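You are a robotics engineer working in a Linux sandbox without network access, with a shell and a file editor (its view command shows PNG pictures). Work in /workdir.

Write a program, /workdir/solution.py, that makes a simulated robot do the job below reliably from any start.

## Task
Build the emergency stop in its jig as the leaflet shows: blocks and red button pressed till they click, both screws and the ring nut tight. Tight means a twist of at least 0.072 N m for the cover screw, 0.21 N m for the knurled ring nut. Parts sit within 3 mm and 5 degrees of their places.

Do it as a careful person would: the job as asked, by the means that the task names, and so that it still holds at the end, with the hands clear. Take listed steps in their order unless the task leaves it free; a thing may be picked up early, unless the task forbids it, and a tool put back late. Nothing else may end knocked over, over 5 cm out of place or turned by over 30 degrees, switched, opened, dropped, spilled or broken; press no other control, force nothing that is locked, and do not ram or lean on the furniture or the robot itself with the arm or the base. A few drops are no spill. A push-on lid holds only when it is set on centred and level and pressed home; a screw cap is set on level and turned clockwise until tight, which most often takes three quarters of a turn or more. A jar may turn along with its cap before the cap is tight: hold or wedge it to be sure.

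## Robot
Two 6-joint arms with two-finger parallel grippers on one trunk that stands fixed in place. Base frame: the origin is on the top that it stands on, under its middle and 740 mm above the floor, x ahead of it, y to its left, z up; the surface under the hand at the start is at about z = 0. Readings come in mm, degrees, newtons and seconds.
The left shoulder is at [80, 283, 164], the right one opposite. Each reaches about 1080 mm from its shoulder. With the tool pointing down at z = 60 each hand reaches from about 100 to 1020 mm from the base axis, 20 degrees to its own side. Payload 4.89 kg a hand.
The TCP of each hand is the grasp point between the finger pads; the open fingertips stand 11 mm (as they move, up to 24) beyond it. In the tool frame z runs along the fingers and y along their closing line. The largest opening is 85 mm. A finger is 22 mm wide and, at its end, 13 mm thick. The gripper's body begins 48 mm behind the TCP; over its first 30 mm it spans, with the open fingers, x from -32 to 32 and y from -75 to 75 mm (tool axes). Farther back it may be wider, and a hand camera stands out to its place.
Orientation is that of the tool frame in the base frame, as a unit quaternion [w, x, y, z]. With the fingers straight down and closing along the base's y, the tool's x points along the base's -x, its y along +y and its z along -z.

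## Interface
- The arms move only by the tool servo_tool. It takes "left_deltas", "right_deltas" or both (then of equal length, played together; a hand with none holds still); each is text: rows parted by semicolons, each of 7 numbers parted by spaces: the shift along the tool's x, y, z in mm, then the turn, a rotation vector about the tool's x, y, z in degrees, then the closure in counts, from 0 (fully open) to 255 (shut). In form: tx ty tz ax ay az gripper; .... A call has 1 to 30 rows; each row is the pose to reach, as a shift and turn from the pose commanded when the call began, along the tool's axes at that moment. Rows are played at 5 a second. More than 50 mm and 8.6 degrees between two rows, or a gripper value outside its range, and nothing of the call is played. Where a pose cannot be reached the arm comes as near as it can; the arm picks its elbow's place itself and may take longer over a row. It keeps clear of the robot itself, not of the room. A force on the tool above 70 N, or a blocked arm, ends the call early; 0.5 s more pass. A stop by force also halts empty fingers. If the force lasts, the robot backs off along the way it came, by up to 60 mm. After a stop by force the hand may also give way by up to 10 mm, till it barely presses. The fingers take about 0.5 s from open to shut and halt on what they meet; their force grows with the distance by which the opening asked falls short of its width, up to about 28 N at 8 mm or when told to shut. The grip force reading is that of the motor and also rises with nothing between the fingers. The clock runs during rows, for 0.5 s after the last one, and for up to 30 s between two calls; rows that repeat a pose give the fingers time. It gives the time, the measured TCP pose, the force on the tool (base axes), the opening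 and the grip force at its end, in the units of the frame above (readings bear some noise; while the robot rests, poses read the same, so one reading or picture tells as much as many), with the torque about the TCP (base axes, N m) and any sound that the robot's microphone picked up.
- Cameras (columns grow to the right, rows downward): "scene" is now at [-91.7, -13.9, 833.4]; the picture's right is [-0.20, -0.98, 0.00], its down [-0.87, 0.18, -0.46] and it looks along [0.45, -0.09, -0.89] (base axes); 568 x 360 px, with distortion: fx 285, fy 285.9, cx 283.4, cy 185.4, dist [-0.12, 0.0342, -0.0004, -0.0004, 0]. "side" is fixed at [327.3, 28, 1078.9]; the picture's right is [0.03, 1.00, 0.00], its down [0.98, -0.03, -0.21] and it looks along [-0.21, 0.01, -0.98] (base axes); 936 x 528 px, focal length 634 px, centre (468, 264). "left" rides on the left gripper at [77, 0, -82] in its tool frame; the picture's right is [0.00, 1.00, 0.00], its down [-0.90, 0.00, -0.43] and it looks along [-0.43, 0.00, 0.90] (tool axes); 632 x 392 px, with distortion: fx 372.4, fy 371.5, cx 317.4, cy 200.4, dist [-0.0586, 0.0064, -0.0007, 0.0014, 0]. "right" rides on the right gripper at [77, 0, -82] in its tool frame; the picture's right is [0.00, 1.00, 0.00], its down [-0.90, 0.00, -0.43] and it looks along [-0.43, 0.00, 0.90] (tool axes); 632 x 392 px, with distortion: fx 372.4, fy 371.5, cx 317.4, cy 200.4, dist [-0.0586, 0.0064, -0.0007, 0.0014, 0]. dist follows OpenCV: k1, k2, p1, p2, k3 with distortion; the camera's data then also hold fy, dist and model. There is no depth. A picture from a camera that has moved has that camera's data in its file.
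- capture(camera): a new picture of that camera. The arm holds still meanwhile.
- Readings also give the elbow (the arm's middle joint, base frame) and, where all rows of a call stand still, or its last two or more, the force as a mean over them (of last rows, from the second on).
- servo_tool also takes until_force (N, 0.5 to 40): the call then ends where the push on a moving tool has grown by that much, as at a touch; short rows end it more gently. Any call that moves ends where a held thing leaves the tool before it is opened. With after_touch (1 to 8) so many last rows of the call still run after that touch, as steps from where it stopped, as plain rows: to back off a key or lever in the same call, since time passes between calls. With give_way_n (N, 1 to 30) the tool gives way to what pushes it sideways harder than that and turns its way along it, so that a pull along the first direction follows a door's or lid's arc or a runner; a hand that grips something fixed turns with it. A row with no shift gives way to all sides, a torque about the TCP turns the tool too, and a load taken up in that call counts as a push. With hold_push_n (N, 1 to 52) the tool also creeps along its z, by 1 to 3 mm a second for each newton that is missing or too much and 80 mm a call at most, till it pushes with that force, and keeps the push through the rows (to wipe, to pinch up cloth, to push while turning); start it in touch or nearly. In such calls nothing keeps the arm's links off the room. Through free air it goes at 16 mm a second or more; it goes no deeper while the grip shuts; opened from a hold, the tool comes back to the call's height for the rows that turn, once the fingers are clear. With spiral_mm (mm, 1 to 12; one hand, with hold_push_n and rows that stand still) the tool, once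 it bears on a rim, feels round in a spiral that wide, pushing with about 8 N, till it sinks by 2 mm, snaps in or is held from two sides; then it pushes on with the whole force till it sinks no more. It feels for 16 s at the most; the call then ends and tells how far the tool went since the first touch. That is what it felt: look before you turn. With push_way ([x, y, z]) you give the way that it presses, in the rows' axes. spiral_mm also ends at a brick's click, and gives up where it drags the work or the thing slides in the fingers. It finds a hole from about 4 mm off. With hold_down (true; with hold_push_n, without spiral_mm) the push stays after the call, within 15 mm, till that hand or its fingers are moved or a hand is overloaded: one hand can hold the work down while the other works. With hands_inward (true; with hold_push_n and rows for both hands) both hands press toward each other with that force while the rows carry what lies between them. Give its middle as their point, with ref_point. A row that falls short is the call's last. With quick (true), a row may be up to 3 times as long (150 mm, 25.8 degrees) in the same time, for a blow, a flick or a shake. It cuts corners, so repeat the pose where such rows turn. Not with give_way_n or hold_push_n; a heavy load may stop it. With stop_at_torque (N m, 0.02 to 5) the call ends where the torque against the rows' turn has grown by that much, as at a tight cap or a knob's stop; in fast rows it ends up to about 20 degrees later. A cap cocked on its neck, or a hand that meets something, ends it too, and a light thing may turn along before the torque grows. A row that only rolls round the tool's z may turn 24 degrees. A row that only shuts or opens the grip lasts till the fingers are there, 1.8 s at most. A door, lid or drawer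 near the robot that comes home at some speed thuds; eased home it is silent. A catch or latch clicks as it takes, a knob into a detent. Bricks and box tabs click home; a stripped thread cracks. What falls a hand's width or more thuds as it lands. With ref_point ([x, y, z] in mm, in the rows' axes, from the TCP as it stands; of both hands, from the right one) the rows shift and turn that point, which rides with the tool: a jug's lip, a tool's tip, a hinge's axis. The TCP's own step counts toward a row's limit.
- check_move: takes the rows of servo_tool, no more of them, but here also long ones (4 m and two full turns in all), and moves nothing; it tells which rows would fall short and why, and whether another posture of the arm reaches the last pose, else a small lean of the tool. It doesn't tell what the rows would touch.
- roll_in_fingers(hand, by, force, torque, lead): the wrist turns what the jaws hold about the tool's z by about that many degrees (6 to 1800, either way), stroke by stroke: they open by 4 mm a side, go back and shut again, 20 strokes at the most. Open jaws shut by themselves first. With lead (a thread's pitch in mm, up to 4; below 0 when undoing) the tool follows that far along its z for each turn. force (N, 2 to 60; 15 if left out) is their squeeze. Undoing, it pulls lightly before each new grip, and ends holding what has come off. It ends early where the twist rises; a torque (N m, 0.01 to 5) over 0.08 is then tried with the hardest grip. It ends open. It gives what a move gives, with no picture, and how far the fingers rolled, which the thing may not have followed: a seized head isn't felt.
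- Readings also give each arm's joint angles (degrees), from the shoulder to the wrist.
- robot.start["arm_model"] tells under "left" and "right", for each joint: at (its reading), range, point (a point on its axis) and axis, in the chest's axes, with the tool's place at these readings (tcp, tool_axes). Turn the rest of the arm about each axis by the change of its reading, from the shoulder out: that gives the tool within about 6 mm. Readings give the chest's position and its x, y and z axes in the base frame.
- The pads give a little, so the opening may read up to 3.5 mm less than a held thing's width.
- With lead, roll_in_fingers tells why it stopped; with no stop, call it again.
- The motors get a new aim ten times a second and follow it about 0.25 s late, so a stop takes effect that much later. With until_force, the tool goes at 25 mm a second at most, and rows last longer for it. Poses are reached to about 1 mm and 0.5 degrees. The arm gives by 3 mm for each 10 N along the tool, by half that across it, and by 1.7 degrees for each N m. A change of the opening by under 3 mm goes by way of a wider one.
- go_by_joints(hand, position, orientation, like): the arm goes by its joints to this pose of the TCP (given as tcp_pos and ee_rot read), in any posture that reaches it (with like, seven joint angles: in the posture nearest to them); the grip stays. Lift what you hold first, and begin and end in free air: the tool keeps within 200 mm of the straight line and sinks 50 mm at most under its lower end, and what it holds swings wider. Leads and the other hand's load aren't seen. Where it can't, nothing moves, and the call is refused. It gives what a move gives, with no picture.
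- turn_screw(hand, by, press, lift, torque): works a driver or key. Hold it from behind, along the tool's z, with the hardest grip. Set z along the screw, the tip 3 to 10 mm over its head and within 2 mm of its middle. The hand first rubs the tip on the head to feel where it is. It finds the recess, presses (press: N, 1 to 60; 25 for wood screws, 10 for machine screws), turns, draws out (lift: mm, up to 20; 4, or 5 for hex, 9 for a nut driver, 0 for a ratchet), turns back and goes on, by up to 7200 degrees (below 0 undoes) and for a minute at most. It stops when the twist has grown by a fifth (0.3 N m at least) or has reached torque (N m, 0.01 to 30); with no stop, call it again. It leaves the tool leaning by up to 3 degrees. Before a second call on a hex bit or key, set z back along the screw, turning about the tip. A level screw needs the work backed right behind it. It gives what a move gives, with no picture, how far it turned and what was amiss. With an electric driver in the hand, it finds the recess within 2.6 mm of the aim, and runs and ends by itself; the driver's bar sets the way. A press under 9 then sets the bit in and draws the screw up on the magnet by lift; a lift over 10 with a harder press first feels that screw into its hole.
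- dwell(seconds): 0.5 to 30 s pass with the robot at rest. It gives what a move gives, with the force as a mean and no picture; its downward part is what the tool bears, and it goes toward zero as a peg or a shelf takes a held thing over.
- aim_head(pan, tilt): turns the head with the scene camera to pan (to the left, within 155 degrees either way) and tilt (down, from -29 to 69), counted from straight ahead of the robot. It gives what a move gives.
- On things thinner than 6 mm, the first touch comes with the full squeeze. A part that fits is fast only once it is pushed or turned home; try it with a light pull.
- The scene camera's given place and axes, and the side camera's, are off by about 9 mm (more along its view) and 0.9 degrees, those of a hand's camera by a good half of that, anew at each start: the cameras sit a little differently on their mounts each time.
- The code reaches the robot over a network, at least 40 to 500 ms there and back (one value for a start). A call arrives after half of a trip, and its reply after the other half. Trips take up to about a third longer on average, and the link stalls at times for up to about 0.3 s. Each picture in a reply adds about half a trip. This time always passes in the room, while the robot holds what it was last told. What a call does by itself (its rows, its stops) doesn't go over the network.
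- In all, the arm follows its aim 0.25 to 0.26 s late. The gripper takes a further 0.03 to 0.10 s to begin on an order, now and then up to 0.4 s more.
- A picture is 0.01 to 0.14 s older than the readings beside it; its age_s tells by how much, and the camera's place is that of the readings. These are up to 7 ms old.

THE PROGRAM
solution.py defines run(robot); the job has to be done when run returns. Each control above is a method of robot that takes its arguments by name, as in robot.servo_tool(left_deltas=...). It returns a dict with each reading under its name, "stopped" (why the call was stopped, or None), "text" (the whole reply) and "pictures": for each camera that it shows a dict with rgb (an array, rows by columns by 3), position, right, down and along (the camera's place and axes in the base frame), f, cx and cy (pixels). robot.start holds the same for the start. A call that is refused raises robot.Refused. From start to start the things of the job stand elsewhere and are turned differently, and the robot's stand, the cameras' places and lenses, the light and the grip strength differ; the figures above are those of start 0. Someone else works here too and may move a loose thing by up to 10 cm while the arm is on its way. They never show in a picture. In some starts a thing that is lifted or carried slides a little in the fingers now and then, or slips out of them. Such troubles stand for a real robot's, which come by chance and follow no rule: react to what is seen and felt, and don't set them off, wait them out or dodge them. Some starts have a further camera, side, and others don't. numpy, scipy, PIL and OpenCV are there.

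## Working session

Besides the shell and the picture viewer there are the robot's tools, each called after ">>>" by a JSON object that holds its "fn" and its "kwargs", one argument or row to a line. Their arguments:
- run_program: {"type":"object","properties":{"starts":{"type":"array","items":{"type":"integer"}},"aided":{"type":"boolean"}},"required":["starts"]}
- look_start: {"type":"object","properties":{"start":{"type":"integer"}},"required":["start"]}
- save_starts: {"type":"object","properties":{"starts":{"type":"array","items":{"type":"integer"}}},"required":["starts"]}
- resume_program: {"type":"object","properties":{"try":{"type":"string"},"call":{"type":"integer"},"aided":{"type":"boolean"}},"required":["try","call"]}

Start 0 reads:
t: 0.0
left_tcp_pos: [523.1, 352.4, 290.2]
left_ee_rot: [0.0, 0.0, 1.0, 0.0]
left_contact_force: [0.3, 0.0, -0.8]
left_wrist_torque: [0.01, -0.04, -0.01]
left_width: 85.4
left_gripper_force: 0.0
left_joint angles: [-8.3, -5.4, 0.0, 103.4, 98.0, 90.0, -8.3]
left_elbow: [25.8, 406.5, 586.9]
right_tcp_pos: [558.0, -59.7, 295.9]
right_ee_rot: [0.0, 0.0, 1.0, 0.0]
right_contact_force: [0.2, 0.2, 0.9]
right_wrist_torque: [0.02, -0.04, 0.02]
right_width: 85.2
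right_gripper_force: 0.0
right_joint angles: [23.3, 14.9, 0.0, 80.4, 95.4, 90.0, 23.3]
right_elbow: [157.9, -369.0, 576.3]
chest position: [0.0, 0.1, 163.8]
chest axes: [[1.0, 0.0, 0.0], [0.0, 1.0, 0.0], [0.0, 0.0, 1.0]]
head pan, tilt: [-11.5, 62.5]
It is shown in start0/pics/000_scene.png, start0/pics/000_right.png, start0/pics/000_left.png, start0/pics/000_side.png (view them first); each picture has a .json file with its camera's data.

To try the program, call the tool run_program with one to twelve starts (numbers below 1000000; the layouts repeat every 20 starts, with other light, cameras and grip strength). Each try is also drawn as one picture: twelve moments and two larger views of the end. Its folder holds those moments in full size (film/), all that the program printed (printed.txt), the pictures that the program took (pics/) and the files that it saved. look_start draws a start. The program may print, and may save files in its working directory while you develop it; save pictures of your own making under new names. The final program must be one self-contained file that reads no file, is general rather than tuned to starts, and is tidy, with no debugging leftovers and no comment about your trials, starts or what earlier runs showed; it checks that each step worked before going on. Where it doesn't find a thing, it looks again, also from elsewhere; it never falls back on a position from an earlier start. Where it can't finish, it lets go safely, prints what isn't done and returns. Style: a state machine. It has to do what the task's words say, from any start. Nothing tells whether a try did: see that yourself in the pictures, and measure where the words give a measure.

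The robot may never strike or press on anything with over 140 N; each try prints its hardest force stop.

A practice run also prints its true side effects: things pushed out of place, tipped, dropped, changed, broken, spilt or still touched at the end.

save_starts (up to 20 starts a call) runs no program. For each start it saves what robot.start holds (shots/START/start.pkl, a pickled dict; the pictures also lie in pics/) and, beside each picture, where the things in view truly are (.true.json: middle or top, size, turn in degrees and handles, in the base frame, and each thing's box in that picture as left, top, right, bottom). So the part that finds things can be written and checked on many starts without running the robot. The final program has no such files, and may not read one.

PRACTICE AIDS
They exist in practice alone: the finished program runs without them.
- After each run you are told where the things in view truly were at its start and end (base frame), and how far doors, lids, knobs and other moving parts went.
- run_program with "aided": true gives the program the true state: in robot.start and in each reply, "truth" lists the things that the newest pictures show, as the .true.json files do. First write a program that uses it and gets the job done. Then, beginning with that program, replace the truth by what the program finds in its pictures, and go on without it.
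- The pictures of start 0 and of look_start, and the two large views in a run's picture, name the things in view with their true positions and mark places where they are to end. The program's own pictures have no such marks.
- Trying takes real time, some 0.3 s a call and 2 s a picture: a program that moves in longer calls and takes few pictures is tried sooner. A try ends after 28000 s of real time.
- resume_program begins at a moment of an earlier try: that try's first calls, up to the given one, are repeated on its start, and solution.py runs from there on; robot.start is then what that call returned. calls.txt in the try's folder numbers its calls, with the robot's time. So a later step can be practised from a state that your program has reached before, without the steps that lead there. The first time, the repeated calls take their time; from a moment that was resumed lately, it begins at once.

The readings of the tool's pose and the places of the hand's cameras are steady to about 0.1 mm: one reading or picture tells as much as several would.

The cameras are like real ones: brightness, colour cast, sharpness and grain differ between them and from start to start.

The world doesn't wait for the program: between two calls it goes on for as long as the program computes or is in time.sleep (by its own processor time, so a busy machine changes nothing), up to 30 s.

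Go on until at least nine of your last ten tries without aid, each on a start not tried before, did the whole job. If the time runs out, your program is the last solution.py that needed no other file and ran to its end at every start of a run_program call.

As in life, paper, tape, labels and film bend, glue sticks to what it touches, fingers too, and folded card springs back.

```bash
cd /workdir; ls -laR . | head -60; nproc; free -g; python3 -V; pip list 2>/dev/null | head -50
```

```text
.:
total 16
drwxr-xr-x  4 agent agent 4096 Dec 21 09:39 .
drwxr-xr-x 22 root  root  4096 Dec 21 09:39 ..
drwxr-xr-x  2 agent agent 4096 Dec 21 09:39 pics
drwxr-xr-x  3 agent agent 4096 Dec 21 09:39 start0

./pics:
total 8
drwxr-xr-x 2 agent agent 4096 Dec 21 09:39 .
drwxr-xr-x 4 agent agent 4096 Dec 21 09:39 ..

./start0:
total 12
drwxr-xr-x 3 agent agent 4096 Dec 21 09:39 .
drwxr-xr-x 4 agent agent 4096 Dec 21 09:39 ..
drwxr-xr-x 2 agent agent 4096 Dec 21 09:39 pics

./start0/pics:
total 1448
drwxr-xr-x 2 agent agent   4096 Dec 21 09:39 .
drwxr-xr-x 3 agent agent   4096 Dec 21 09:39 ..
-rw-r--r-- 1 agent agent    265 Jan  1  1970 000_left.json
-rw-r--r-- 1 agent agent 255788 Jan  1  1970 000_left.png
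-rw-r--r-- 1 agent agent    264 Jan  1  1970 000_right.json
-rw-r--r-- 1 agent agent 298754 Jan  1  1970 000_right.png
-rw-r--r-- 1 agent agent    272 Jan  1  1970 000_scene.json
-rw-r--r-- 1 agent agent 293646 Jan  1  1970 000_scene.png
-rw-r--r-- 1 agent agent    192 Jan  1  1970 000_side.json
-rw-r--r-- 1 agent agent 603778 Jan  1  1970 000_side.png
2
               total        used        free      shared  buff/cache   available
Mem:               3           0           3           0           0           3
Swap:              0           0           0
Python 3.13.15
```

View /workdir/start0/pics/000_scene.png

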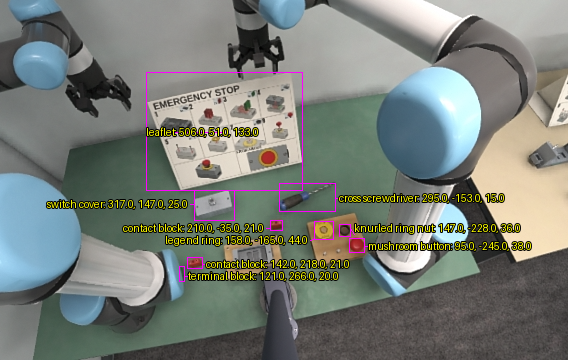

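View /workdir/start0/pics/000_right.png

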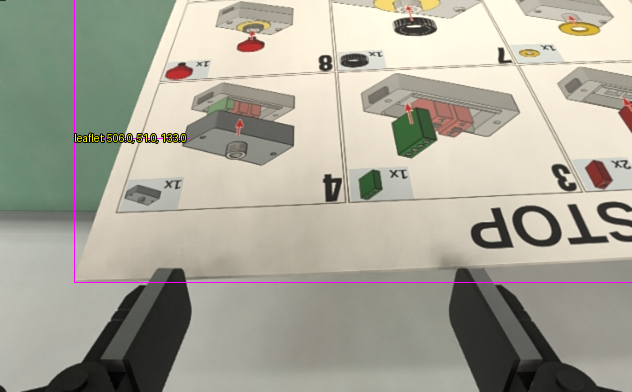

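View /workdir/start0/pics/000_left.png

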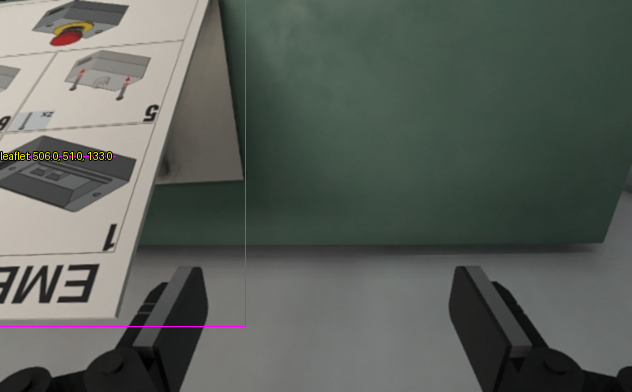

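View /workdir/start0/pics/000_side.png

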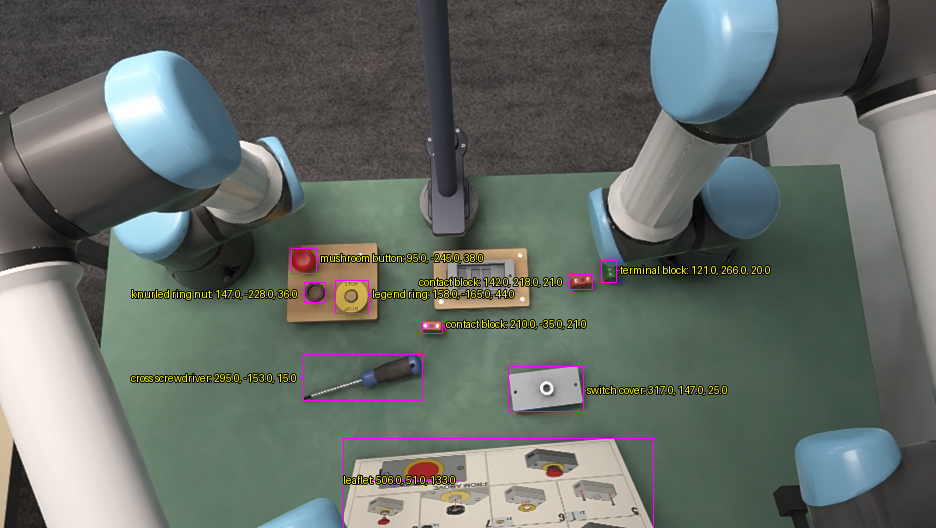

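>>> {"fn": "save_starts", "kwargs": {
  "starts": [0,1,2,3,4,5,6,7,8,9,10,11,12,13,14,15,16,17,18,19]
}}

```text
shots/0: start.pkl, pics/000_scene.true.json, pics/000_right.true.json, pics/000_left.true.json, pics/000_side.true.json
shots/1: start.pkl, pics/000_scene.true.json, pics/000_right.true.json, pics/000_left.true.json, pics/000_side.true.json
shots/2: start.pkl, pics/000_scene.true.json, pics/000_right.true.json, pics/000_left.true.json, pics/000_side.true.json
shots/3: start.pkl, pics/000_scene.true.json, pics/000_right.true.json, pics/000_left.true.json, pics/000_side.true.json
shots/4: start.pkl, pics/000_scene.true.json, pics/000_right.true.json, pics/000_left.true.json, pics/000_side.true.json
shots/5: start.pkl, pics/000_scene.true.json, pics/000_right.true.json, pics/000_left.true.json, pics/000_side.true.json
shots/6: start.pkl, pics/000_scene.true.json, pics/000_right.true.json, pics/000_left.true.json, pics/000_side.true.json
shots/7: start.pkl, pics/000_scene.true.json, pics/000_right.true.json, pics/000_left.true.json, pics/000_side.true.json
shots/8: start.pkl, pics/000_scene.true.json, pics/000_right.true.json, pics/000_left.true.json, pics/000_side.true.json
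shots/9: start.pkl, pics/000_scene.true.json, pics/000_right.true.json, pics/000_left.true.json, pics/000_side.true.json
shots/10: start.pkl, pics/000_scene.true.json, pics/000_right.true.json, pics/000_left.true.json, pics/000_side.true.json
shots/11: start.pkl, pics/000_scene.true.json, pics/000_right.true.json, pics/000_left.true.json, pics/000_side.true.json
shots/12: start.pkl, pics/000_scene.true.json, pics/000_right.true.json, pics/000_left.true.json, pics/000_side.true.json
shots/13: start.pkl, pics/000_scene.true.json, pics/000_right.true.json, pics/000_left.true.json, pics/000_side.true.json
shots/14: start.pkl, pics/000_scene.true.json, pics/000_right.true.json, pics/000_left.true.json, pics/000_side.true.json
shots/15: start.pkl, pics/000_scene.true.json, pics/000_right.true.json, pics/000_left.true.json, pics/000_side.true.json
shots/16: start.pkl, pics/000_scene.true.json, pics/000_right.true.json, pics/000_left.true.json, pics/000_side.true.json
shots/17: start.pkl, pics/000_scene.true.json, pics/000_right.true.json, pics/000_left.true.json, pics/000_side.true.json
shots/18: start.pkl, pics/000_scene.true.json, pics/000_right.true.json, pics/000_left.true.json, pics/000_side.true.json
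shots/19: start.pkl, pics/000_scene.true.json, pics/000_right.true.json, pics/000_left.true.json, pics/000_side.true.json
```

```bash
cd /workdir; cat start0/pics/*.json; python3 -c "
import numpy, scipy, cv2, PIL
print(numpy.__version__, scipy.__version__, cv2.__version__, PIL.__version__)
try:
    import matplotlib; print('mpl')
except Exception as e: print(e)
"; df -h /workdir
```

```text
{"position": [446.3, 352.8, 370.9], "right": [-0.0, 1.0, 0.0001], "down": [0.9032, 0.0, 0.4293], "along": [0.4293, 0.0002, -0.9032], "f": 372.4, "cx": 317.4, "cy": 200.4, "fy": 371.5, "dist": [-0.0586, 0.0064, -0.0007, 0.0014, 0], "model": "radial", "age_s": 0.034}{"position": [480.5, -60.2, 377.6], "right": [-0.0001, 1.0, 0.0003], "down": [0.9028, 0.0, 0.43], "along": [0.43, 0.0002, -0.9028], "f": 372.4, "cx": 317.4, "cy": 200.4, "fy": 371.5, "dist": [-0.0586, 0.0064, -0.0007, 0.0014, 0], "model": "radial", "age_s": 0.021}{"position": [-91.7, -13.9, 833.4], "right": [-0.1993, -0.9799, 0.0], "down": [-0.869, 0.1767, -0.4622], "along": [0.453, -0.0921, -0.8868], "f": 285.0, "cx": 283.4, "cy": 185.4, "fy": 285.9, "dist": [-0.12, 0.0342, -0.0004, -0.0004, 0], "model": "radial", "age_s": 0.019}{"position": [327.3, 28.0, 1078.9], "right": [0.0281, 0.9996, 0.0], "down": [0.9765, -0.0274, -0.214], "along": [-0.2139, 0.006, -0.9768], "f": 634.3, "cx": 468.0, "cy": 264.0, "age_s": 0.072}2.3.5 1.16.1 4.12.0 12.3.0
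No module named 'matplotlib'
Filesystem      Size  Used Avail Use% Mounted on
/dev/vda        252G  1.5G   80G   2% /
```

```bash
cd /workdir; cat shots/0/pics/000_side.true.json; echo; python3 -c "
import pickle
s=pickle.load(open('shots/0/start.pkl','rb'))
for k,v in s.items():
    if k=='pictures':
        for c,p in v.items(): print(c,{a:(b if a!='rgb' else b.shape) for a,b in p.items()})
    else: print(k,':',v)
"
```

```text
{"time_s": 0.0, "things": [{"name": "switch cover", "centre": [317.0, 147.0, 25.0], "size": [112.0, 58.0, 50.0], "yaw": 95.0, "tilt": 0, "foot_top_z": [0.0, 50.0], "box": [508, 366, 583, 411]}, {"name": "legend ring", "centre": [158.0, -165.0, 44.0], "size": [54.0, 54.0, 4.0], "yaw": -90.0, "tilt": 0, "foot_top_z": [42.0, 46.0], "box": [335, 280, 368, 313]}, {"name": "contact block", "centre": [142.0, 218.0, 21.0], "size": [14.0, 32.0, 42.0], "yaw": 6.0, "tilt": 0, "foot_top_z": [0.0, 42.0], "box": [569, 274, 592, 289]}, {"name": "contact block", "centre": [210.0, -35.0, 21.0], "size": [14.0, 32.0, 42.0], "yaw": 177.0, "tilt": 0, "foot_top_z": [0.0, 42.0], "box": [422, 321, 442, 333]}, {"name": "terminal block", "centre": [121.0, 266.0, 20.0], "size": [12.0, 38.0, 40.0], "yaw": 94.0, "tilt": 0, "foot_top_z": [0.0, 40.0], "box": [601, 260, 616, 282]}, {"name": "knurled ring nut", "centre": [147.0, -228.0, 36.0], "size": [32.0, 32.0, 11.0], "yaw": 93.0, "tilt": 0, "foot_top_z": [30.0, 41.0], "box": [304, 282, 325, 302]}, {"name": "mushroom button", "centre": [95.0, -245.0, 38.0], "size": [40.0, 40.0, 36.0], "yaw": 90.0, "tilt": 0, "foot_top_z": [20.0, 57.0], "box": [291, 248, 316, 273]}, {"name": "leaflet", "centre": [506.0, 51.0, 133.0], "size": [420.0, 193.0, 265.0], "yaw": -87.0, "tilt": 0, "foot_top_z": [0.0, 265.0], "box": [343, 438, 653,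 528]}, {"name": "cross screwdriver", "centre": [295.0, -153.0, 15.0], "size": [204.0, 34.0, 31.0], "yaw": -75.0, "tilt": 0, "foot_top_z": [0.0, 31.0], "handles": [[280.0, -99.0, 15.0]], "box": [303, 354, 422, 400]}]}
stopped : None
text : t: 0.0
left_tcp_pos: [523.1, 352.4, 290.2]
left_ee_rot: [0.0, 0.0, 1.0, 0.0]
left_contact_force: [0.3, 0.0, -0.8]
left_wrist_torque: [0.01, -0.04, -0.01]
left_width: 85.4
left_gripper_force: 0.0
left_joint angles: [-8.3, -5.4, 0.0, 103.4, 98.0, 90.0, -8.3]
left_elbow: [25.8, 406.5, 586.9]
right_tcp_pos: [558.0, -59.7, 295.9]
right_ee_rot: [0.0, 0.0, 1.0, 0.0]
right_contact_force: [0.2, 0.2, 0.9]
right_wrist_torque: [0.02, -0.04, 0.02]
right_width: 85.2
right_gripper_force: 0.0
right_joint angles: [23.3, 14.9, 0.0, 80.4, 95.4, 90.0, 23.3]
right_elbow: [157.9, -369.0, 576.3]
chest position: [0.0, 0.1, 163.8]
chest axes: [[1.0, 0.0, 0.0], [0.0, 1.0, 0.0], [0.0, 0.0, 1.0]]
head pan, tilt: [-11.5, 62.5]
t : 0.0
left_tcp_pos : [523.1, 352.4, 290.2]
left_ee_rot : [0.0, 0.0, 1.0, 0.0]
left_contact_force : [0.3, 0.0, -0.8]
left_wrist_torque : [0.01, -0.04, -0.01]
left_width : 85.4
left_gripper_force : 0.0
left_joint angles : [-8.3, -5.4, 0.0, 103.4, 98.0, 90.0, -8.3]
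left_elbow : [25.8, 406.5, 586.9]
right_tcp_pos : [558.0, -59.7, 295.9]
right_ee_rot : [0.0, 0.0, 1.0, 0.0]
right_contact_force : [0.2, 0.2, 0.9]
right_wrist_torque : [0.02, -0.04, 0.02]
right_width : 85.2
right_gripper_force : 0.0
right_joint angles : [23.3, 14.9, 0.0, 80.4, 95.4, 90.0, 23.3]
right_elbow : [157.9, -369.0, 576.3]
chest position : [0.0, 0.1, 163.8]
chest axes : [[1.0, 0.0, 0.0], [0.0, 1.0, 0.0], [0.0, 0.0, 1.0]]
head pan, tilt : [-11.5, 62.5]
scene {'position': array([-91.7, -13.9, 833.4]), 'right': array([-0.1993, -0.9799,  0.    ]), 'down': array([-0.869 ,  0.1767, -0.4622]), 'along': array([ 0.453 , -0.0921, -0.8868]), 'f': 285.0, 'cx': 283.4, 'cy': 185.4, 'fy': 285.9, 'dist': array([-0.12  ,  0.0342, -0.0004, -0.0004,  0.    ]), 'model': 'radial', 'age_s': 0.019, 'rgb': (360, 568, 3)}
right {'position': array([480.5, -60.2, 377.6]), 'right': array([-1.e-04,  1.e+00,  3.e-04]), 'down': array([0.9028, 0.    , 0.43  ]), 'along': array([ 4.300e-01,  2.000e-04, -9.028e-01]), 'f': 372.4, 'cx': 317.4, 'cy': 200.4, 'fy': 371.5, 'dist': array([-0.0586,  0.0064, -0.0007,  0.0014,  0.    ]), 'model': 'radial', 'age_s': 0.021, 'rgb': (392, 632, 3)}
left {'position': array([446.3, 352.8, 370.9]), 'right': array([-0.e+00,  1.e+00,  1.e-04]), 'down': array([0.9032, 0.    , 0.4293]), 'along': array([ 4.293e-01,  2.000e-04, -9.032e-01]), 'f': 372.4, 'cx': 317.4, 'cy': 200.4, 'fy': 371.5, 'dist': array([-0.0586,  0.0064, -0.0007,  0.0014,  0.    ]), 'model': 'radial', 'age_s': 0.034, 'rgb': (392, 632, 3)}
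side {'position': array([ 327.3,   28. , 1078.9]), 'right': array([0.0281, 0.9996, 0.    ]), 'down': array([ 0.9765, -0.0274, -0.214 ]), 'along': array([-0.2139,  0.006 , -0.9768]), 'f': 634.3, 'cx': 468.0, 'cy': 264.0, 'age_s': 0.072, 'rgb': (528, 936, 3)}
arm_model : {'left': {'at': [-8.35, -5.38, 0.0, 103.43, 98.05, 90.0, -8.35], 'range': [[-170.0, 170.0], [-95.0, 112.0], [0.0, 0.0], [2.0, 164.0], [-66.0, 273.0], [-170.0, 170.0], [-175.0, 175.0]], 'point': [[60.0, 420.0, 0.0], [80.0, 283.5, 0.0], [80.0, 283.5, 0.0], [21.6, 407.3, 423.2], [405.6, 463.7, 368.3], [424.0, 338.0, 368.3], [523.0, 352.5, 268.3]], 'axis': [[0.0, 0.0, -1.0], [-0.1452, 0.9894, 0.0], [0.0, 0.0, 0.0], [-0.1452, 0.9894, 0.0], [0.1452, -0.9894, 0.0], [0.9894, 0.1452, 0.0], [0.0, 0.0001, 1.0]], 'slides': [False, False, False, False, False, False, False], 'tcp': [523.0, 352.5, 126.2], 'tool_axes': [[-1.0, 0.0, 0.0], [0.0, 1.0, -0.0001], [0.0, -0.0001, -1.0]]}, 'right': {'at': [23.3, 14.92, 0.0, 80.45, 95.39, 90.01, 23.29], 'range': [[-170.0, 170.0], [-95.0, 112.0], [0.0, 0.0], [2.0, 164.0], [-66.0, 273.0], [-170.0, 170.0], [-175.0, 175.0]], 'point': [[60.0, -420.0, 0.0], [5.4, -293.3, 0.0], [5.4, -293.3, 0.0], [157.7, -370.3, 410.7], [516.2, -215.9, 374.0], [465.9, -99.3, 374.0], [557.8, -59.7, 274.1]], 'axis': [[0.0, 0.0, 1.0], [-0.3956, 0.9184, 0.0], [0.0, 0.0, 0.0], [-0.3956, 0.9184, 0.0], [0.3956, -0.9184, 0.0], [-0.9184, -0.3956, -0.0005], [0.0005, 0.0001, -1.0]], 'slides': [False, False, False, False, False, False, False], 'tcp': [557.9, -59.7, 132.0], 'tool_axes': [[-1.0, -0.0002, -0.0005], [-0.0002, 1.0, 0.0001], [0.0005, 0.0001, -1.0]]}}
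```

```bash
cd /workdir; cat > tab.py <<'E'
import json,glob,pickle
for s in range(20):
    th={}
    for f in glob.glob(f'shots/{s}/pics/*.true.json'):
        for t in json.load(open(f))['things']:
            th[(t['name'],tuple(t['centre']))]=t
    st=pickle.load(open(f'shots/{s}/start.pkl','rb'))
    print(s,list(st['pictures']),st['head pan, tilt'],'sh',st['arm_model']['left']['point'][0],'cz',st['chest position'][2], 'L',st['left_tcp_pos'],'R',st['right_tcp_pos'])
    print('   ','; '.join(f"{k[0].split()[-1] if 'block' not in k[0] else k[0][:4]} {int(k[1][0])},{int(k[1][1])},{int(k[1][2])} y{int(t['yaw'])}"+(f" t{t['tilt']}" if t['tilt'] else '') for k,t in sorted(th.items())))
E
python3 tab.py
python3 - <<'E'
import json,glob,collections
d=collections.defaultdict(set)
for f in glob.glob('/workdir/shots/*/pics/*.true.json'):
    for t in json.load(open(f))['things']:
        d[t['name']].add((tuple(t['size']),tuple(t['foot_top_z'])))
for k,v in d.items(): print(k,v)
E
```

```text
0 ['scene', 'right', 'left', 'side'] [-11.5, 62.5] sh [60.0, 420.0, 0.0] cz 163.8 L [523.1, 352.4, 290.2] R [558.0, -59.7, 295.9]
    cont 142,218,21 y6; cont 210,-35,21 y177; screwdriver 295,-153,15 y-75; nut 147,-228,36 y93; leaflet 506,51,133 y-87; ring 158,-165,44 y-90; button 95,-245,38 y90; cover 317,147,25 y95; term 121,266,20 y94
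1 ['scene', 'right', 'left', 'side'] [4.9, 61.7] sh [60.0, 420.0, 0.0] cz 164.0 L [596.0, 477.1, 287.3] R [474.4, -19.0, 288.1]
    cont 273,197,21 y-135; cont 302,373,21 y-1; screwdriver 265,-181,15 y-83; nut 158,-239,36 y87; leaflet 475,84,133 y-72; ring 158,-165,44 y-90; button 95,-245,38 y90; case 130,49,20 y-90; cover 160,231,25 y14; term 28,253,20 y35
2 ['scene', 'right', 'left', 'side'] [-7.7, 68.6] sh [60.0, 420.0, 0.0] cz 164.2 L [565.1, 185.2, 274.4] R [610.6, -363.4, 343.4]
    cont -49,-133,21 y75; cont 287,-156,21 y77; screw 210,150,27 y-90; screw 210,190,27 y-90; nut 141,256,36 y-96; ring 142,165,44 y90; button 205,245,38 y-90; cover 32,-181,25 y91; term 265,-93,20 y-158
3 ['scene', 'right', 'left', 'side'] [5.1, 71.7] sh [60.0, 420.0, 0.0] cz 164.1 L [401.7, 507.7, 317.0] R [560.9, 19.0, 309.9]
    cont 16,130,21 y-22; cont 265,68,21 y130; nut 161,-239,36 y93; leaflet 519,36,133 y-95; ring 158,-165,44 y-90; button 95,-245,38 y90; cover 179,265,25 y-65; term 82,302,20 y-158
4 ['scene', 'right', 'left', 'side'] [0.2, 60.6] sh [60.0, 420.0, 0.0] cz 164.1 L [561.7, 310.3, 322.2] R [520.2, -209.9, 341.5]
    cont 64,176,21 y-165; cont 306,101,21 y50; screwdriver 290,-151,15 y-95; nut 158,-245,36 y90; leaflet 507,145,133 y-100; ring 158,-165,44 y-90; button 95,-245,38 y90; cover 269,18,25 y21; term 316,196,20 y166
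5 ['scene', 'right', 'left', 'side'] [6.3, 70.2] sh [60.0, 420.0, 0.0] cz 163.9 L [504.6, 245.1, 340.8] R [521.1, -207.6, 323.8]
    cont 211,183,21 y140; cont 237,118,21 y-125; screwdriver 365,-138,15 y-85; nut 161,-240,36 y100; leaflet 509,141,133 y-88; ring 158,-165,44 y-90; button 95,-245,38 y90; cover 262,-1,25 y-163; term 136,287,20 y73
6 ['scene', 'right', 'left', 'side'] [8.9, 69.6] sh [60.0, 420.0, 0.0] cz 164.2 L [456.4, 130.7, 264.6] R [477.0, -295.6, 314.0]
    cont 226,78,21 y-53; cont 278,158,21 y64; screwdriver 253,-224,15 y-110; nut 157,-239,36 y103; leaflet 514,145,133 y-77; ring 158,-165,44 y-90; button 95,-245,38 y90; case 130,49,20 y-90; cover 268,245,25 y172; term 302,-1,20 y-77
7 ['scene', 'right', 'left', 'side'] [-1.4, 71.7] sh [60.0, 420.0, 0.0] cz 164.1 L [423.3, 580.4, 265.4] R [383.5, 62.6, 323.8]
    cont 39,174,21 y145; cont 69,263,21 y-167; screw 90,-190,27 y90; screw 90,-150,27 y90; screwdriver 274,-215,15 y-76; nut 159,-248,36 y101; leaflet 457,-54,133 y-83; ring 158,-165,44 y-90; button 95,-245,38 y90; case 130,49,20 y-90; cover 234,230,25 y-103; term 13,284,20 y-68
8 ['scene', 'right', 'left', 'side'] [-2.2, 71.5] sh [60.0, 420.0, 0.0] cz 163.7 L [547.9, 121.1, 293.6] R [533.1, -287.8, 271.0]
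    cont 192,-266,21 y-154; cont 253,-245,21 y-23; nut 152,226,36 y-90; ring 142,165,44 y90; button 205,245,38 y-90; cover 85,-219,25 y134; term 268,-116,20 y136
9 ['scene', 'right', 'left', 'side'] [-10.6, 70.9] sh [60.0, 420.0, 0.0] cz 164.1 L [625.1, 157.8, 292.4] R [576.3, -325.8, 331.3]
    cont 170,-72,21 y49; cont 210,144,21 y-85; screwdriver 290,-219,15 y-64; nut 148,-249,36 y96; leaflet 517,28,133 y-77; ring 158,-165,44 y-90; button 95,-245,38 y90; cover 253,82,25 y-176; term 132,257,20 y60
10 ['scene', 'right', 'left', 'side'] [-7.7, 63.2] sh [60.0, 420.0, 0.0] cz 163.9 L [521.1, 208.3, 263.2] R [527.0, -192.2, 289.5]
    cont 217,163,21 y-89; cont 248,226,21 y6; screwdriver 322,-133,15 y-76; nut 155,-231,36 y117; leaflet 516,-10,133 y-99; ring 158,-165,44 y-90; button 95,-245,38 y90; cover 290,55,25 y-61; term 110,195,20 y-63
11 ['scene', 'right', 'left', 'side'] [-12.6, 61.8] sh [60.0, 420.0, 0.0] cz 164.0 L [474.7, 0.8, 277.3] R [519.3, -597.0, 273.5]
    cont 83,-195,21 y-59; cont 179,-215,21 y24; nut 196,195,36 y-89; ring 192,115,44 y90; button 255,195,38 y-90; case 220,-99,20 y90; cover 306,-444,25 y21; term 58,-111,20 y-163
12 ['scene', 'right', 'left', 'side'] [22.4, 63.0] sh [60.0, 420.0, 0.0] cz 164.1 L [478.3, 510.3, 326.4] R [471.6, 52.7, 286.7]
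    cont -6,283,21 y9; cont 227,179,21 y-34; screw 90,-190,27 y90; screw 90,-150,27 y90; screwdriver 253,-75,15 y-101; nut 164,-254,36 y-58; leaflet 477,12,133 y-87; ring 158,-165,44 y-90; button 95,-245,38 y90; case 130,49,20 y-90; cover 234,420,25 y-156; term 93,201,20 y-178
13 ['scene', 'right', 'left', 'side'] [14.4, 61.5] sh [60.0, 420.0, 0.0] cz 164.1 L [465.8, 93.0, 263.3] R [478.5, -292.9, 253.9]
    cont 64,241,21 y-150; cont 218,-35,21 y118; screwdriver 279,-126,15 y-83; nut 153,-226,36 y95; leaflet 523,16,133 y-85; ring 158,-165,44 y-90; button 95,-245,38 y90; case 130,49,20 y-90; cover 291,141,25 y133; term 46,185,20 y37
14 ['scene', 'right', 'left', 'side'] [29.9, 68.2] sh [60.0, 420.0, 0.0] cz 164.0 L [454.2, 620.5, 278.2] R [465.9, 90.4, 290.7]
    cont -4,159,21 y168; cont 280,128,21 y-174; screwdriver 246,-111,15 y-81; nut 161,-132,36 y89; leaflet 449,42,133 y-82; ring 158,-65,44 y-90; button 95,-145,38 y90; case 130,149,20 y-90; cover 271,350,25 y-1; term 24,259,20 y-56
15 ['scene', 'right', 'left', 'side'] [-26.5, 67.9] sh [60.0, 420.0, 0.0] cz 164.0 L [531.8, 178.2, 317.0] R [598.7, -347.8, 335.0]
    cont 228,193,21 y27; cont 232,-23,21 y145; nut 160,-238,36 y-9; leaflet 481,126,133 y-98; ring 158,-165,44 y-90; button 95,-245,38 y90; cover 98,230,25 y-22; term 227,47,20 y173
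16 ['scene', 'right', 'left', 'side'] [-1.3, 70.7] sh [60.0, 420.0, 0.0] cz 164.0 L [590.8, 386.6, 310.2] R [560.4, -244.9, 336.0]
    cont 253,-402,21 y-58; cont 317,-174,21 y114; nut 188,280,36 y-126; ring 192,215,44 y90; button 255,295,38 y-90; cover 90,-115,25 y49; term 218,97,20 y54
17 ['scene', 'right', 'left', 'side'] [-0.2, 70.6] sh [60.0, 420.0, 0.0] cz 163.9 L [388.6, -0.7, 349.6] R [422.6, -466.6, 270.8]
    cont 105,-292,21 y167; cont 315,-386,21 y92; nut 146,248,36 y27; ring 142,165,44 y90; button 205,245,38 y-90; case 170,-49,20 y90; cover 267,-263,25 y-63; term 84,-178,20 y117
18 ['scene', 'right', 'left', 'side'] [3.7, 70.6] sh [60.0, 420.0, 0.0] cz 163.9 L [501.6, 252.0, 342.2] R [503.9, -246.5, 249.8]
    cont 62,242,21 y28; cont 218,215,21 y-34; screwdriver 307,-180,15 y-55; nut 154,-241,36 y73; leaflet 517,54,133 y-87; ring 158,-165,44 y-90; button 95,-245,38 y90; cover 263,54,25 y52; term 31,87,20 y19
19 ['scene', 'right', 'left', 'side'] [0.7, 68.4] sh [60.0, 420.0, 0.0] cz 163.8 L [634.0, 341.9, 311.8] R [523.6, -201.5, 300.1]
    cont 234,153,21 y-123; cont 334,222,21 y28; screwdriver 237,-174,15 y-99; nut 155,-238,36 y91; leaflet 512,101,133 y-82; ring 158,-165,44 y-90; button 95,-245,38 y90; cover 161,244,25 y-97; term 270,2,20 y-40
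switch cover {((112.0, 58.0, 50.0), (0.0, 50.0))}
legend ring {((54.0, 54.0, 4.0), (42.0, 46.0))}
contact block {((14.0, 32.0, 42.0), (0.0, 42.0))}
terminal block {((12.0, 38.0, 40.0), (0.0, 40.0))}
knurled ring nut {((32.0, 32.0, 11.0), (30.0, 41.0))}
mushroom button {((40.0, 40.0, 36.0), (20.0, 57.0))}
leaflet {((420.0, 193.0, 265.0), (0.0, 265.0))}
cross screwdriver {((204.0, 34.0, 31.0), (0.0, 31.0))}
switch case {((115.0, 58.0, 28.0), (6.0, 34.0))}
cover screw {((9.0, 9.0, 44.0), (5.0, 49.0))}
```

```bash
cd /workdir; mkdir -p v; python3 - <<'E'
import pickle,numpy as np,cv2
ims=[]
for s in [1,2,7,8,11,12,14,16]:
    st=pickle.load(open(f'shots/{s}/start.pkl','rb'))
    im=st['pictures']['side']['rgb'][:,:,::-1].copy()
    cv2.putText(im,str(s),(10,40),0,1.3,(0,255,255),3)
    ims.append(cv2.resize(im,None,fx=0.8,fy=0.8,interpolation=cv2.INTER_AREA))
cv2.imwrite('v/a.png',np.vstack([np.hstack(ims[i:i+2]) for i in range(0,8,2)]))
E
```

```text
(no output)
```

View /workdir/v/a.png

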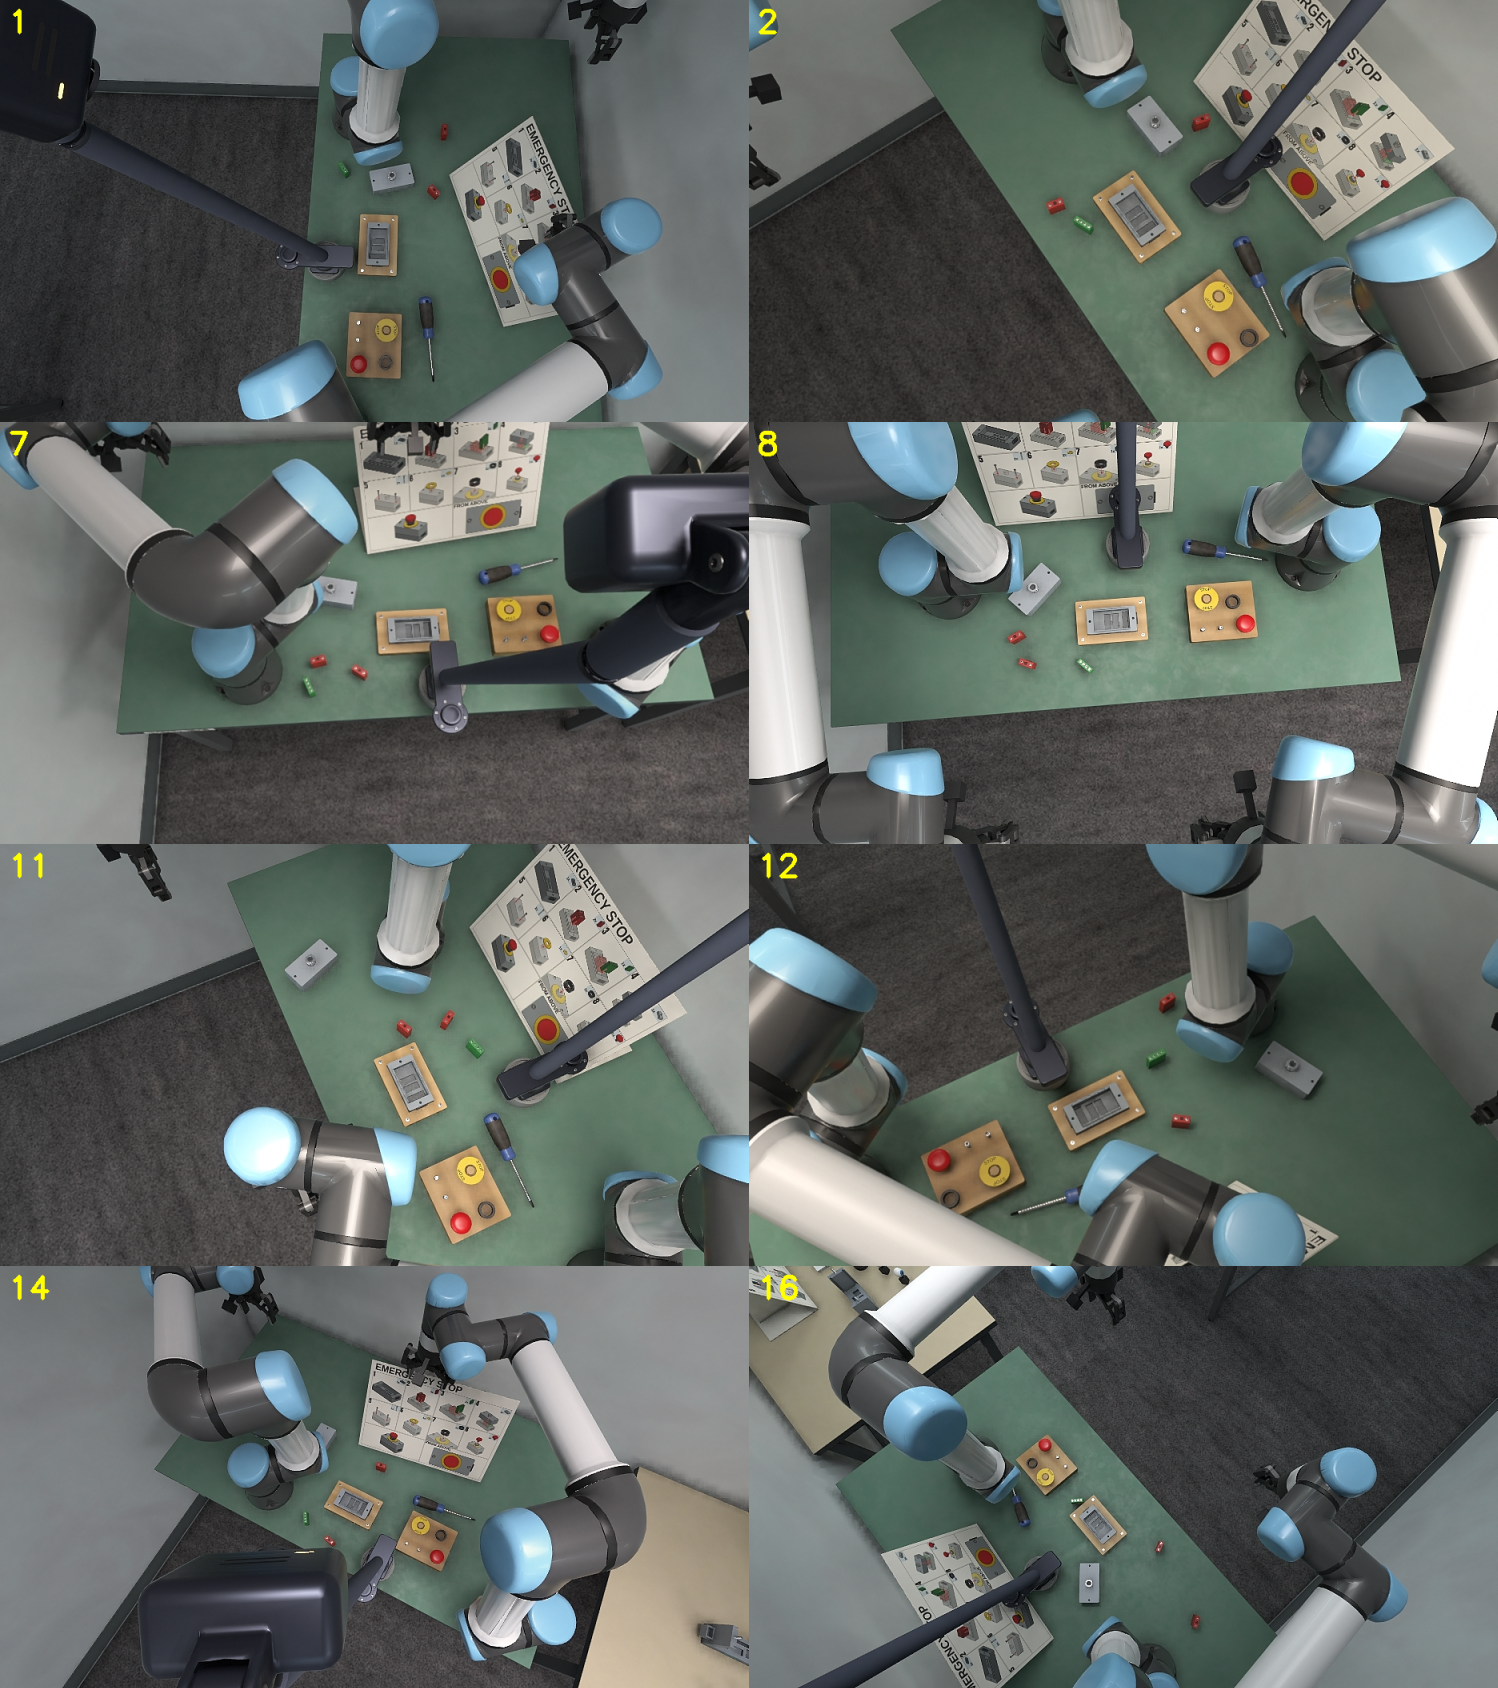

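```bash
cd /workdir; python3 - <<'E'
import pickle,numpy as np,cv2
ims=[]
for s in range(20):
    st=pickle.load(open(f'shots/{s}/start.pkl','rb'))
    im=st['pictures']['scene']['rgb'][:,:,::-1].copy()
    cv2.putText(im,str(s),(10,40),0,1.3,(0,255,255),3)
    ims.append(cv2.resize(im,(426,270),interpolation=cv2.INTER_AREA))
    print(s,{c:(p['rgb'].shape,round(p['f']),np.round(p['position']).tolist()) for c,p in st['pictures'].items() if c in('scene',)}, st['pictures']['left']['f'],st['pictures']['left']['rgb'].shape)
cv2.imwrite('v/a.png',np.vstack([np.hstack(ims[i:i+4]) for i in range(0,20,4)]))
E
```

```text
0 {'scene': ((360, 568, 3), 285, [-92.0, -14.0, 833.0])} 372.4 (392, 632, 3)
1 {'scene': ((360, 568, 3), 320, [-90.0, 6.0, 834.0])} 372.4 (392, 632, 3)
2 {'scene': ((360, 568, 3), 330, [-100.0, -8.0, 826.0])} 372.4 (392, 632, 3)
3 {'scene': ((360, 568, 3), 337, [-104.0, 5.0, 823.0])} 372.4 (392, 632, 3)
4 {'scene': ((360, 568, 3), 267, [-88.0, 0.0, 836.0])} 372.4 (392, 632, 3)
5 {'scene': ((360, 568, 3), 258, [-102.0, 6.0, 825.0])} 372.4 (392, 632, 3)
6 {'scene': ((360, 568, 3), 260, [-102.0, 9.0, 825.0])} 372.4 (392, 632, 3)
7 {'scene': ((360, 568, 3), 337, [-104.0, -1.0, 823.0])} 372.4 (392, 632, 3)
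8 {'scene': ((360, 568, 3), 252, [-104.0, -2.0, 824.0])} 372.4 (392, 632, 3)
9 {'scene': ((360, 568, 3), 293, [-104.0, -10.0, 824.0])} 372.4 (392, 632, 3)
10 {'scene': ((360, 568, 3), 266, [-92.0, -9.0, 832.0])} 372.4 (392, 632, 3)
11 {'scene': ((360, 568, 3), 302, [-91.0, -15.0, 834.0])} 372.4 (392, 632, 3)
12 {'scene': ((360, 568, 3), 296, [-96.0, 26.0, 833.0])} 372.4 (392, 632, 3)
13 {'scene': ((360, 568, 3), 256, [-91.0, 18.0, 835.0])} 372.4 (392, 632, 3)
14 {'scene': ((360, 568, 3), 254, [-107.0, 31.0, 827.0])} 372.4 (392, 632, 3)
15 {'scene': ((360, 568, 3), 255, [-105.0, -28.0, 827.0])} 372.4 (392, 632, 3)
16 {'scene': ((360, 568, 3), 336, [-102.0, -1.0, 824.0])} 372.4 (392, 632, 3)
17 {'scene': ((360, 568, 3), 311, [-102.0, -0.0, 824.0])} 372.4 (392, 632, 3)
18 {'scene': ((360, 568, 3), 261, [-102.0, 4.0, 824.0])} 372.4 (392, 632, 3)
19 {'scene': ((360, 568, 3), 316, [-99.0, 1.0, 827.0])} 372.4 (392, 632, 3)
```

View /workdir/v/a.png

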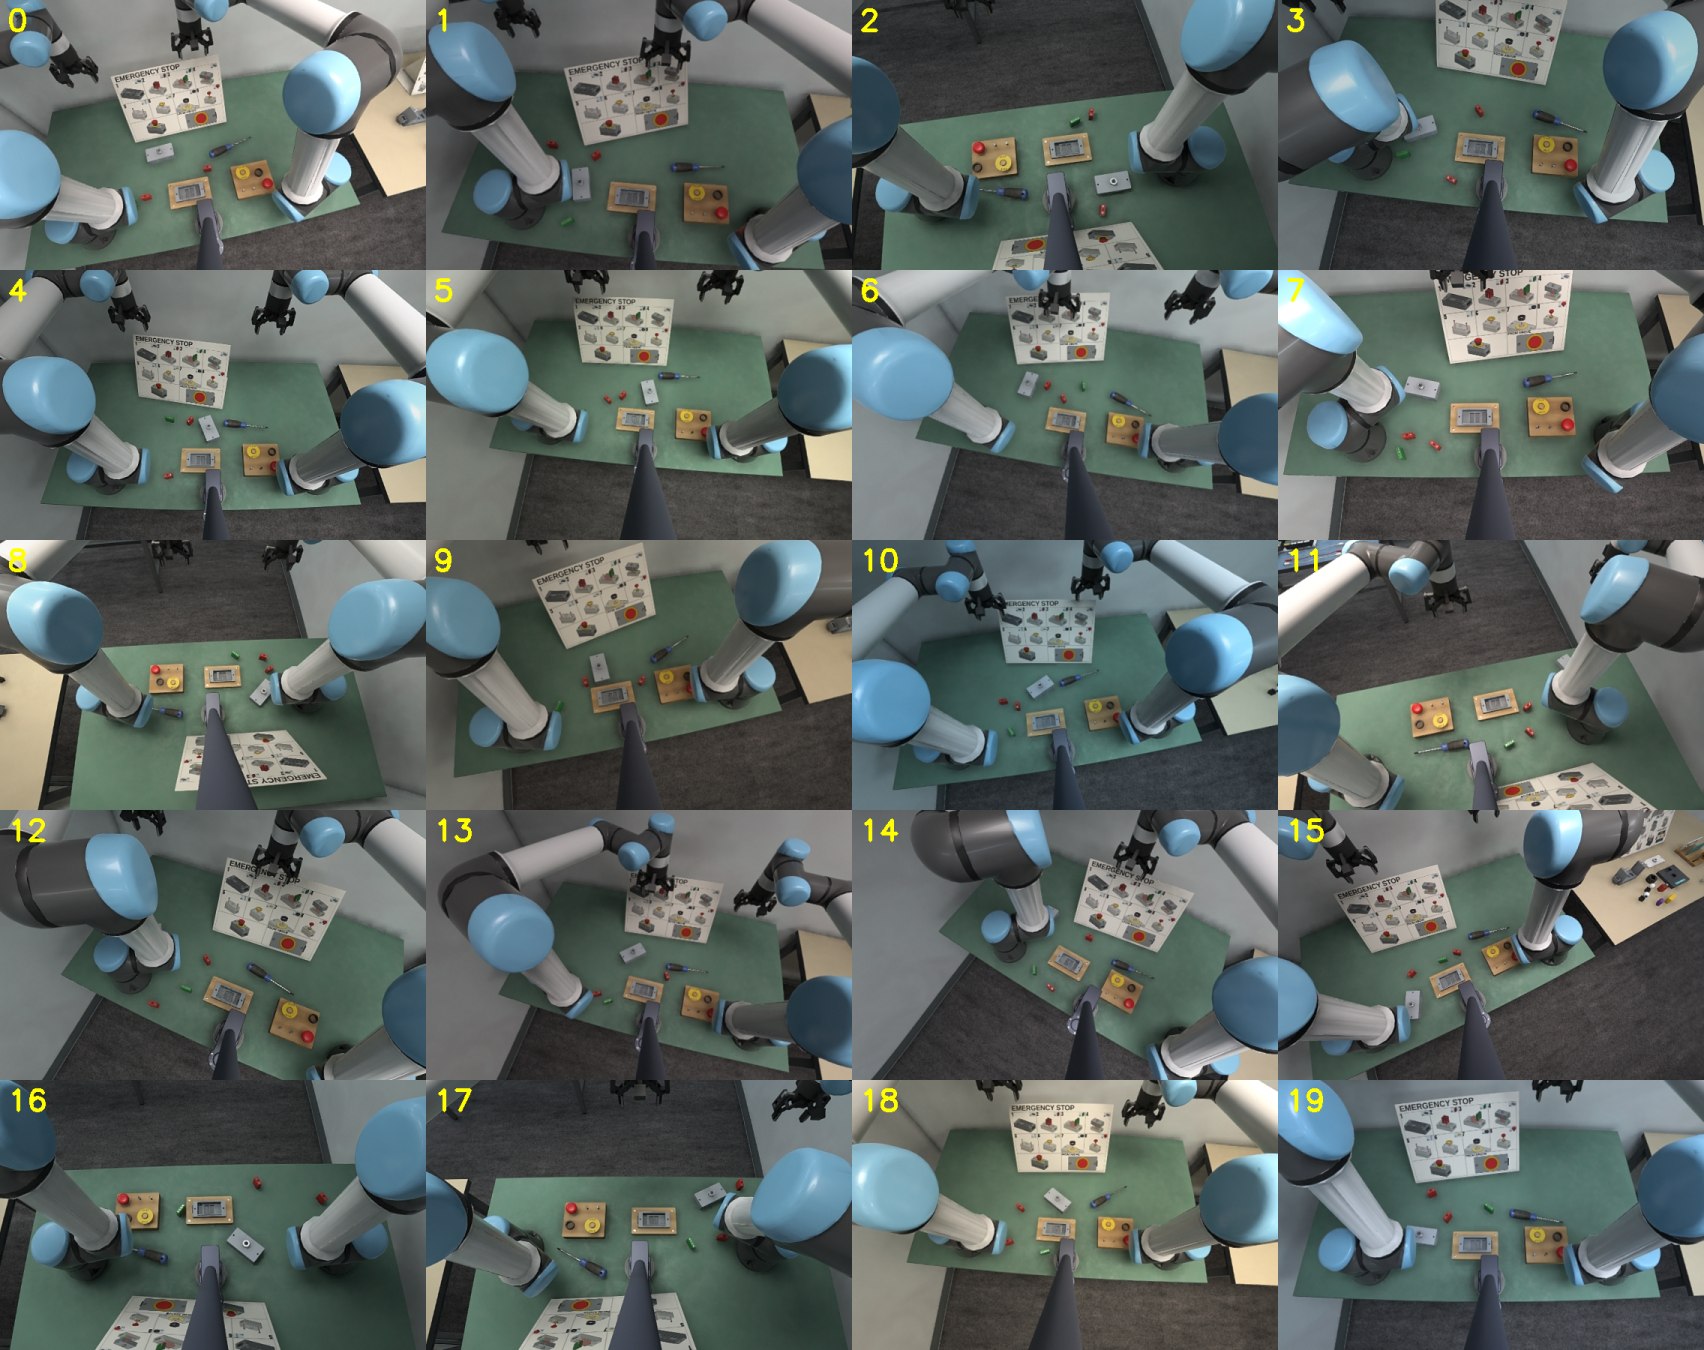

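```bash
cd /workdir; mkdir -p dev; cat > dev/base0.py <<'E'
import math, pickle
import numpy as np, cv2
from scipy.spatial.transform import Rotation as Rot

def quat_R(q): return Rot.from_quat([q[1],q[2],q[3],q[0]]).as_matrix()
def R_quat(R):
    x,y,z,w=Rot.from_matrix(R).as_quat(); return [float(w),float(x),float(y),float(z)]
def rot(axis,deg): return Rot.from_rotvec(np.array(axis,float)/np.linalg.norm(axis)*math.radians(deg)).as_matrix()
DOWN=np.diag([-1.,1,-1])
def down(yaw=0,pitch=0): return rot([0,0,1],yaw)@rot([0,1,0],-pitch)@DOWN
CAM=np.array([77.,0,-82]); CAMDIR=np.array([-0.43,0,0.903])
class B:
    def __init__(s,robot):
        s.r=robot; s.last=dict(robot.start); s.grip={'left':0,'right':0}; s.n=0
    def upd(s,o):
        s.last.update(o); return o
    def pose(s,h): return np.array(s.last[h+'_tcp_pos'],float),quat_R(s.last[h+'_ee_rot'])
    def rows(s,h,p,R,step=40,astep=8,g=None):
        p0,R0=s.pose(h)
        if R is None: R=R0
        if g is not None: s.grip[h]=g
        d=R0.T@(np.array(p,float)-p0); rv=Rot.from_matrix(R0.T@R).as_rotvec(degrees=True)
        n=max(1,math.ceil(np.linalg.norm(d)/step),math.ceil(np.linalg.norm(rv)/astep))
        return n,[list(d*(i+1)/n)+list(rv*(i+1)/n)+[s.grip[h]] for i in range(n)]
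    def send(s,h,rows,**kw):
        t='; '.join(' '.join(f'{v:.2f}' for v in r[:6])+f' {int(r[6])}' for r in rows)
        return s.upd(s.r.servo_tool(**{h+'_deltas':t},**kw))
    def move(s,h,p,R=None,step=40,astep=8,g=None,hold=0,**kw):
        while True:
            n,rows=s.rows(h,p,R,step,astep,g)
            rows+= [rows[-1]]*hold
            o=s.send(h,rows[:30],**kw)
            if n<=30 or o['stopped']: break
        if o['stopped']: print('STOP',o['stopped'])
        return o
    def look(s,h,target,dist,yaw=0,pitch=0):
        R=down(yaw,pitch); cam=np.array(target,float)-R@CAMDIR*dist
        return s.move(h,cam-R@CAM,R)
    def cap(s,c,name=None):
        o=s.upd(s.r.capture(camera=c))
        if name: pickle.dump(o,open(name+'.pkl','wb'))
        return o
    def show(s,h,tag=''):
        L=s.last
        print(tag,'t',L['t'],h,L[h+'_tcp_pos'],'F',L[h+'_contact_force'],'T',L[h+'_wrist_torque'],'w',L[h+'_width'],'gf',L[h+'_gripper_force'],'q',L[h+'_joint angles'],'stop',L['stopped'])
E
cat > dev/x1.py <<'E'
def run(robot):
    b=B(robot)
    o=b.move('left',[450,450,380]); print(o['text']); print(list(o.keys()), list(o['pictures']))
    b.move('right',[450,-60,400])
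    for i,(tg) in enumerate([(500,150,190),(500,-40,190),(460,-40,110),(460,150,110),(430,150,50),(430,-40,50)]):
        b.look('right',tg,190,0,20); b.show('right')
        o=b.cap('right',f'l{i}')
    print(o['text'])
    b.move('right',[300,-60,250],down())
    for i,(tg,d,yaw) in enumerate([((317,147,30),200,0),((210,-35,30),170,0),((130,49,20),190,90),((130,-200,30),220,90),((295,-153,15),220,0)]):
        b.look('right',tg,d,yaw,0); b.show('right')
        o=b.cap('right',f'p{i}')
        p,R=b.pose('right'); b.move('right',p+[0,0,60])
E
cat dev/base0.py dev/x1.py > solution.py
```

```text
(no output)
```

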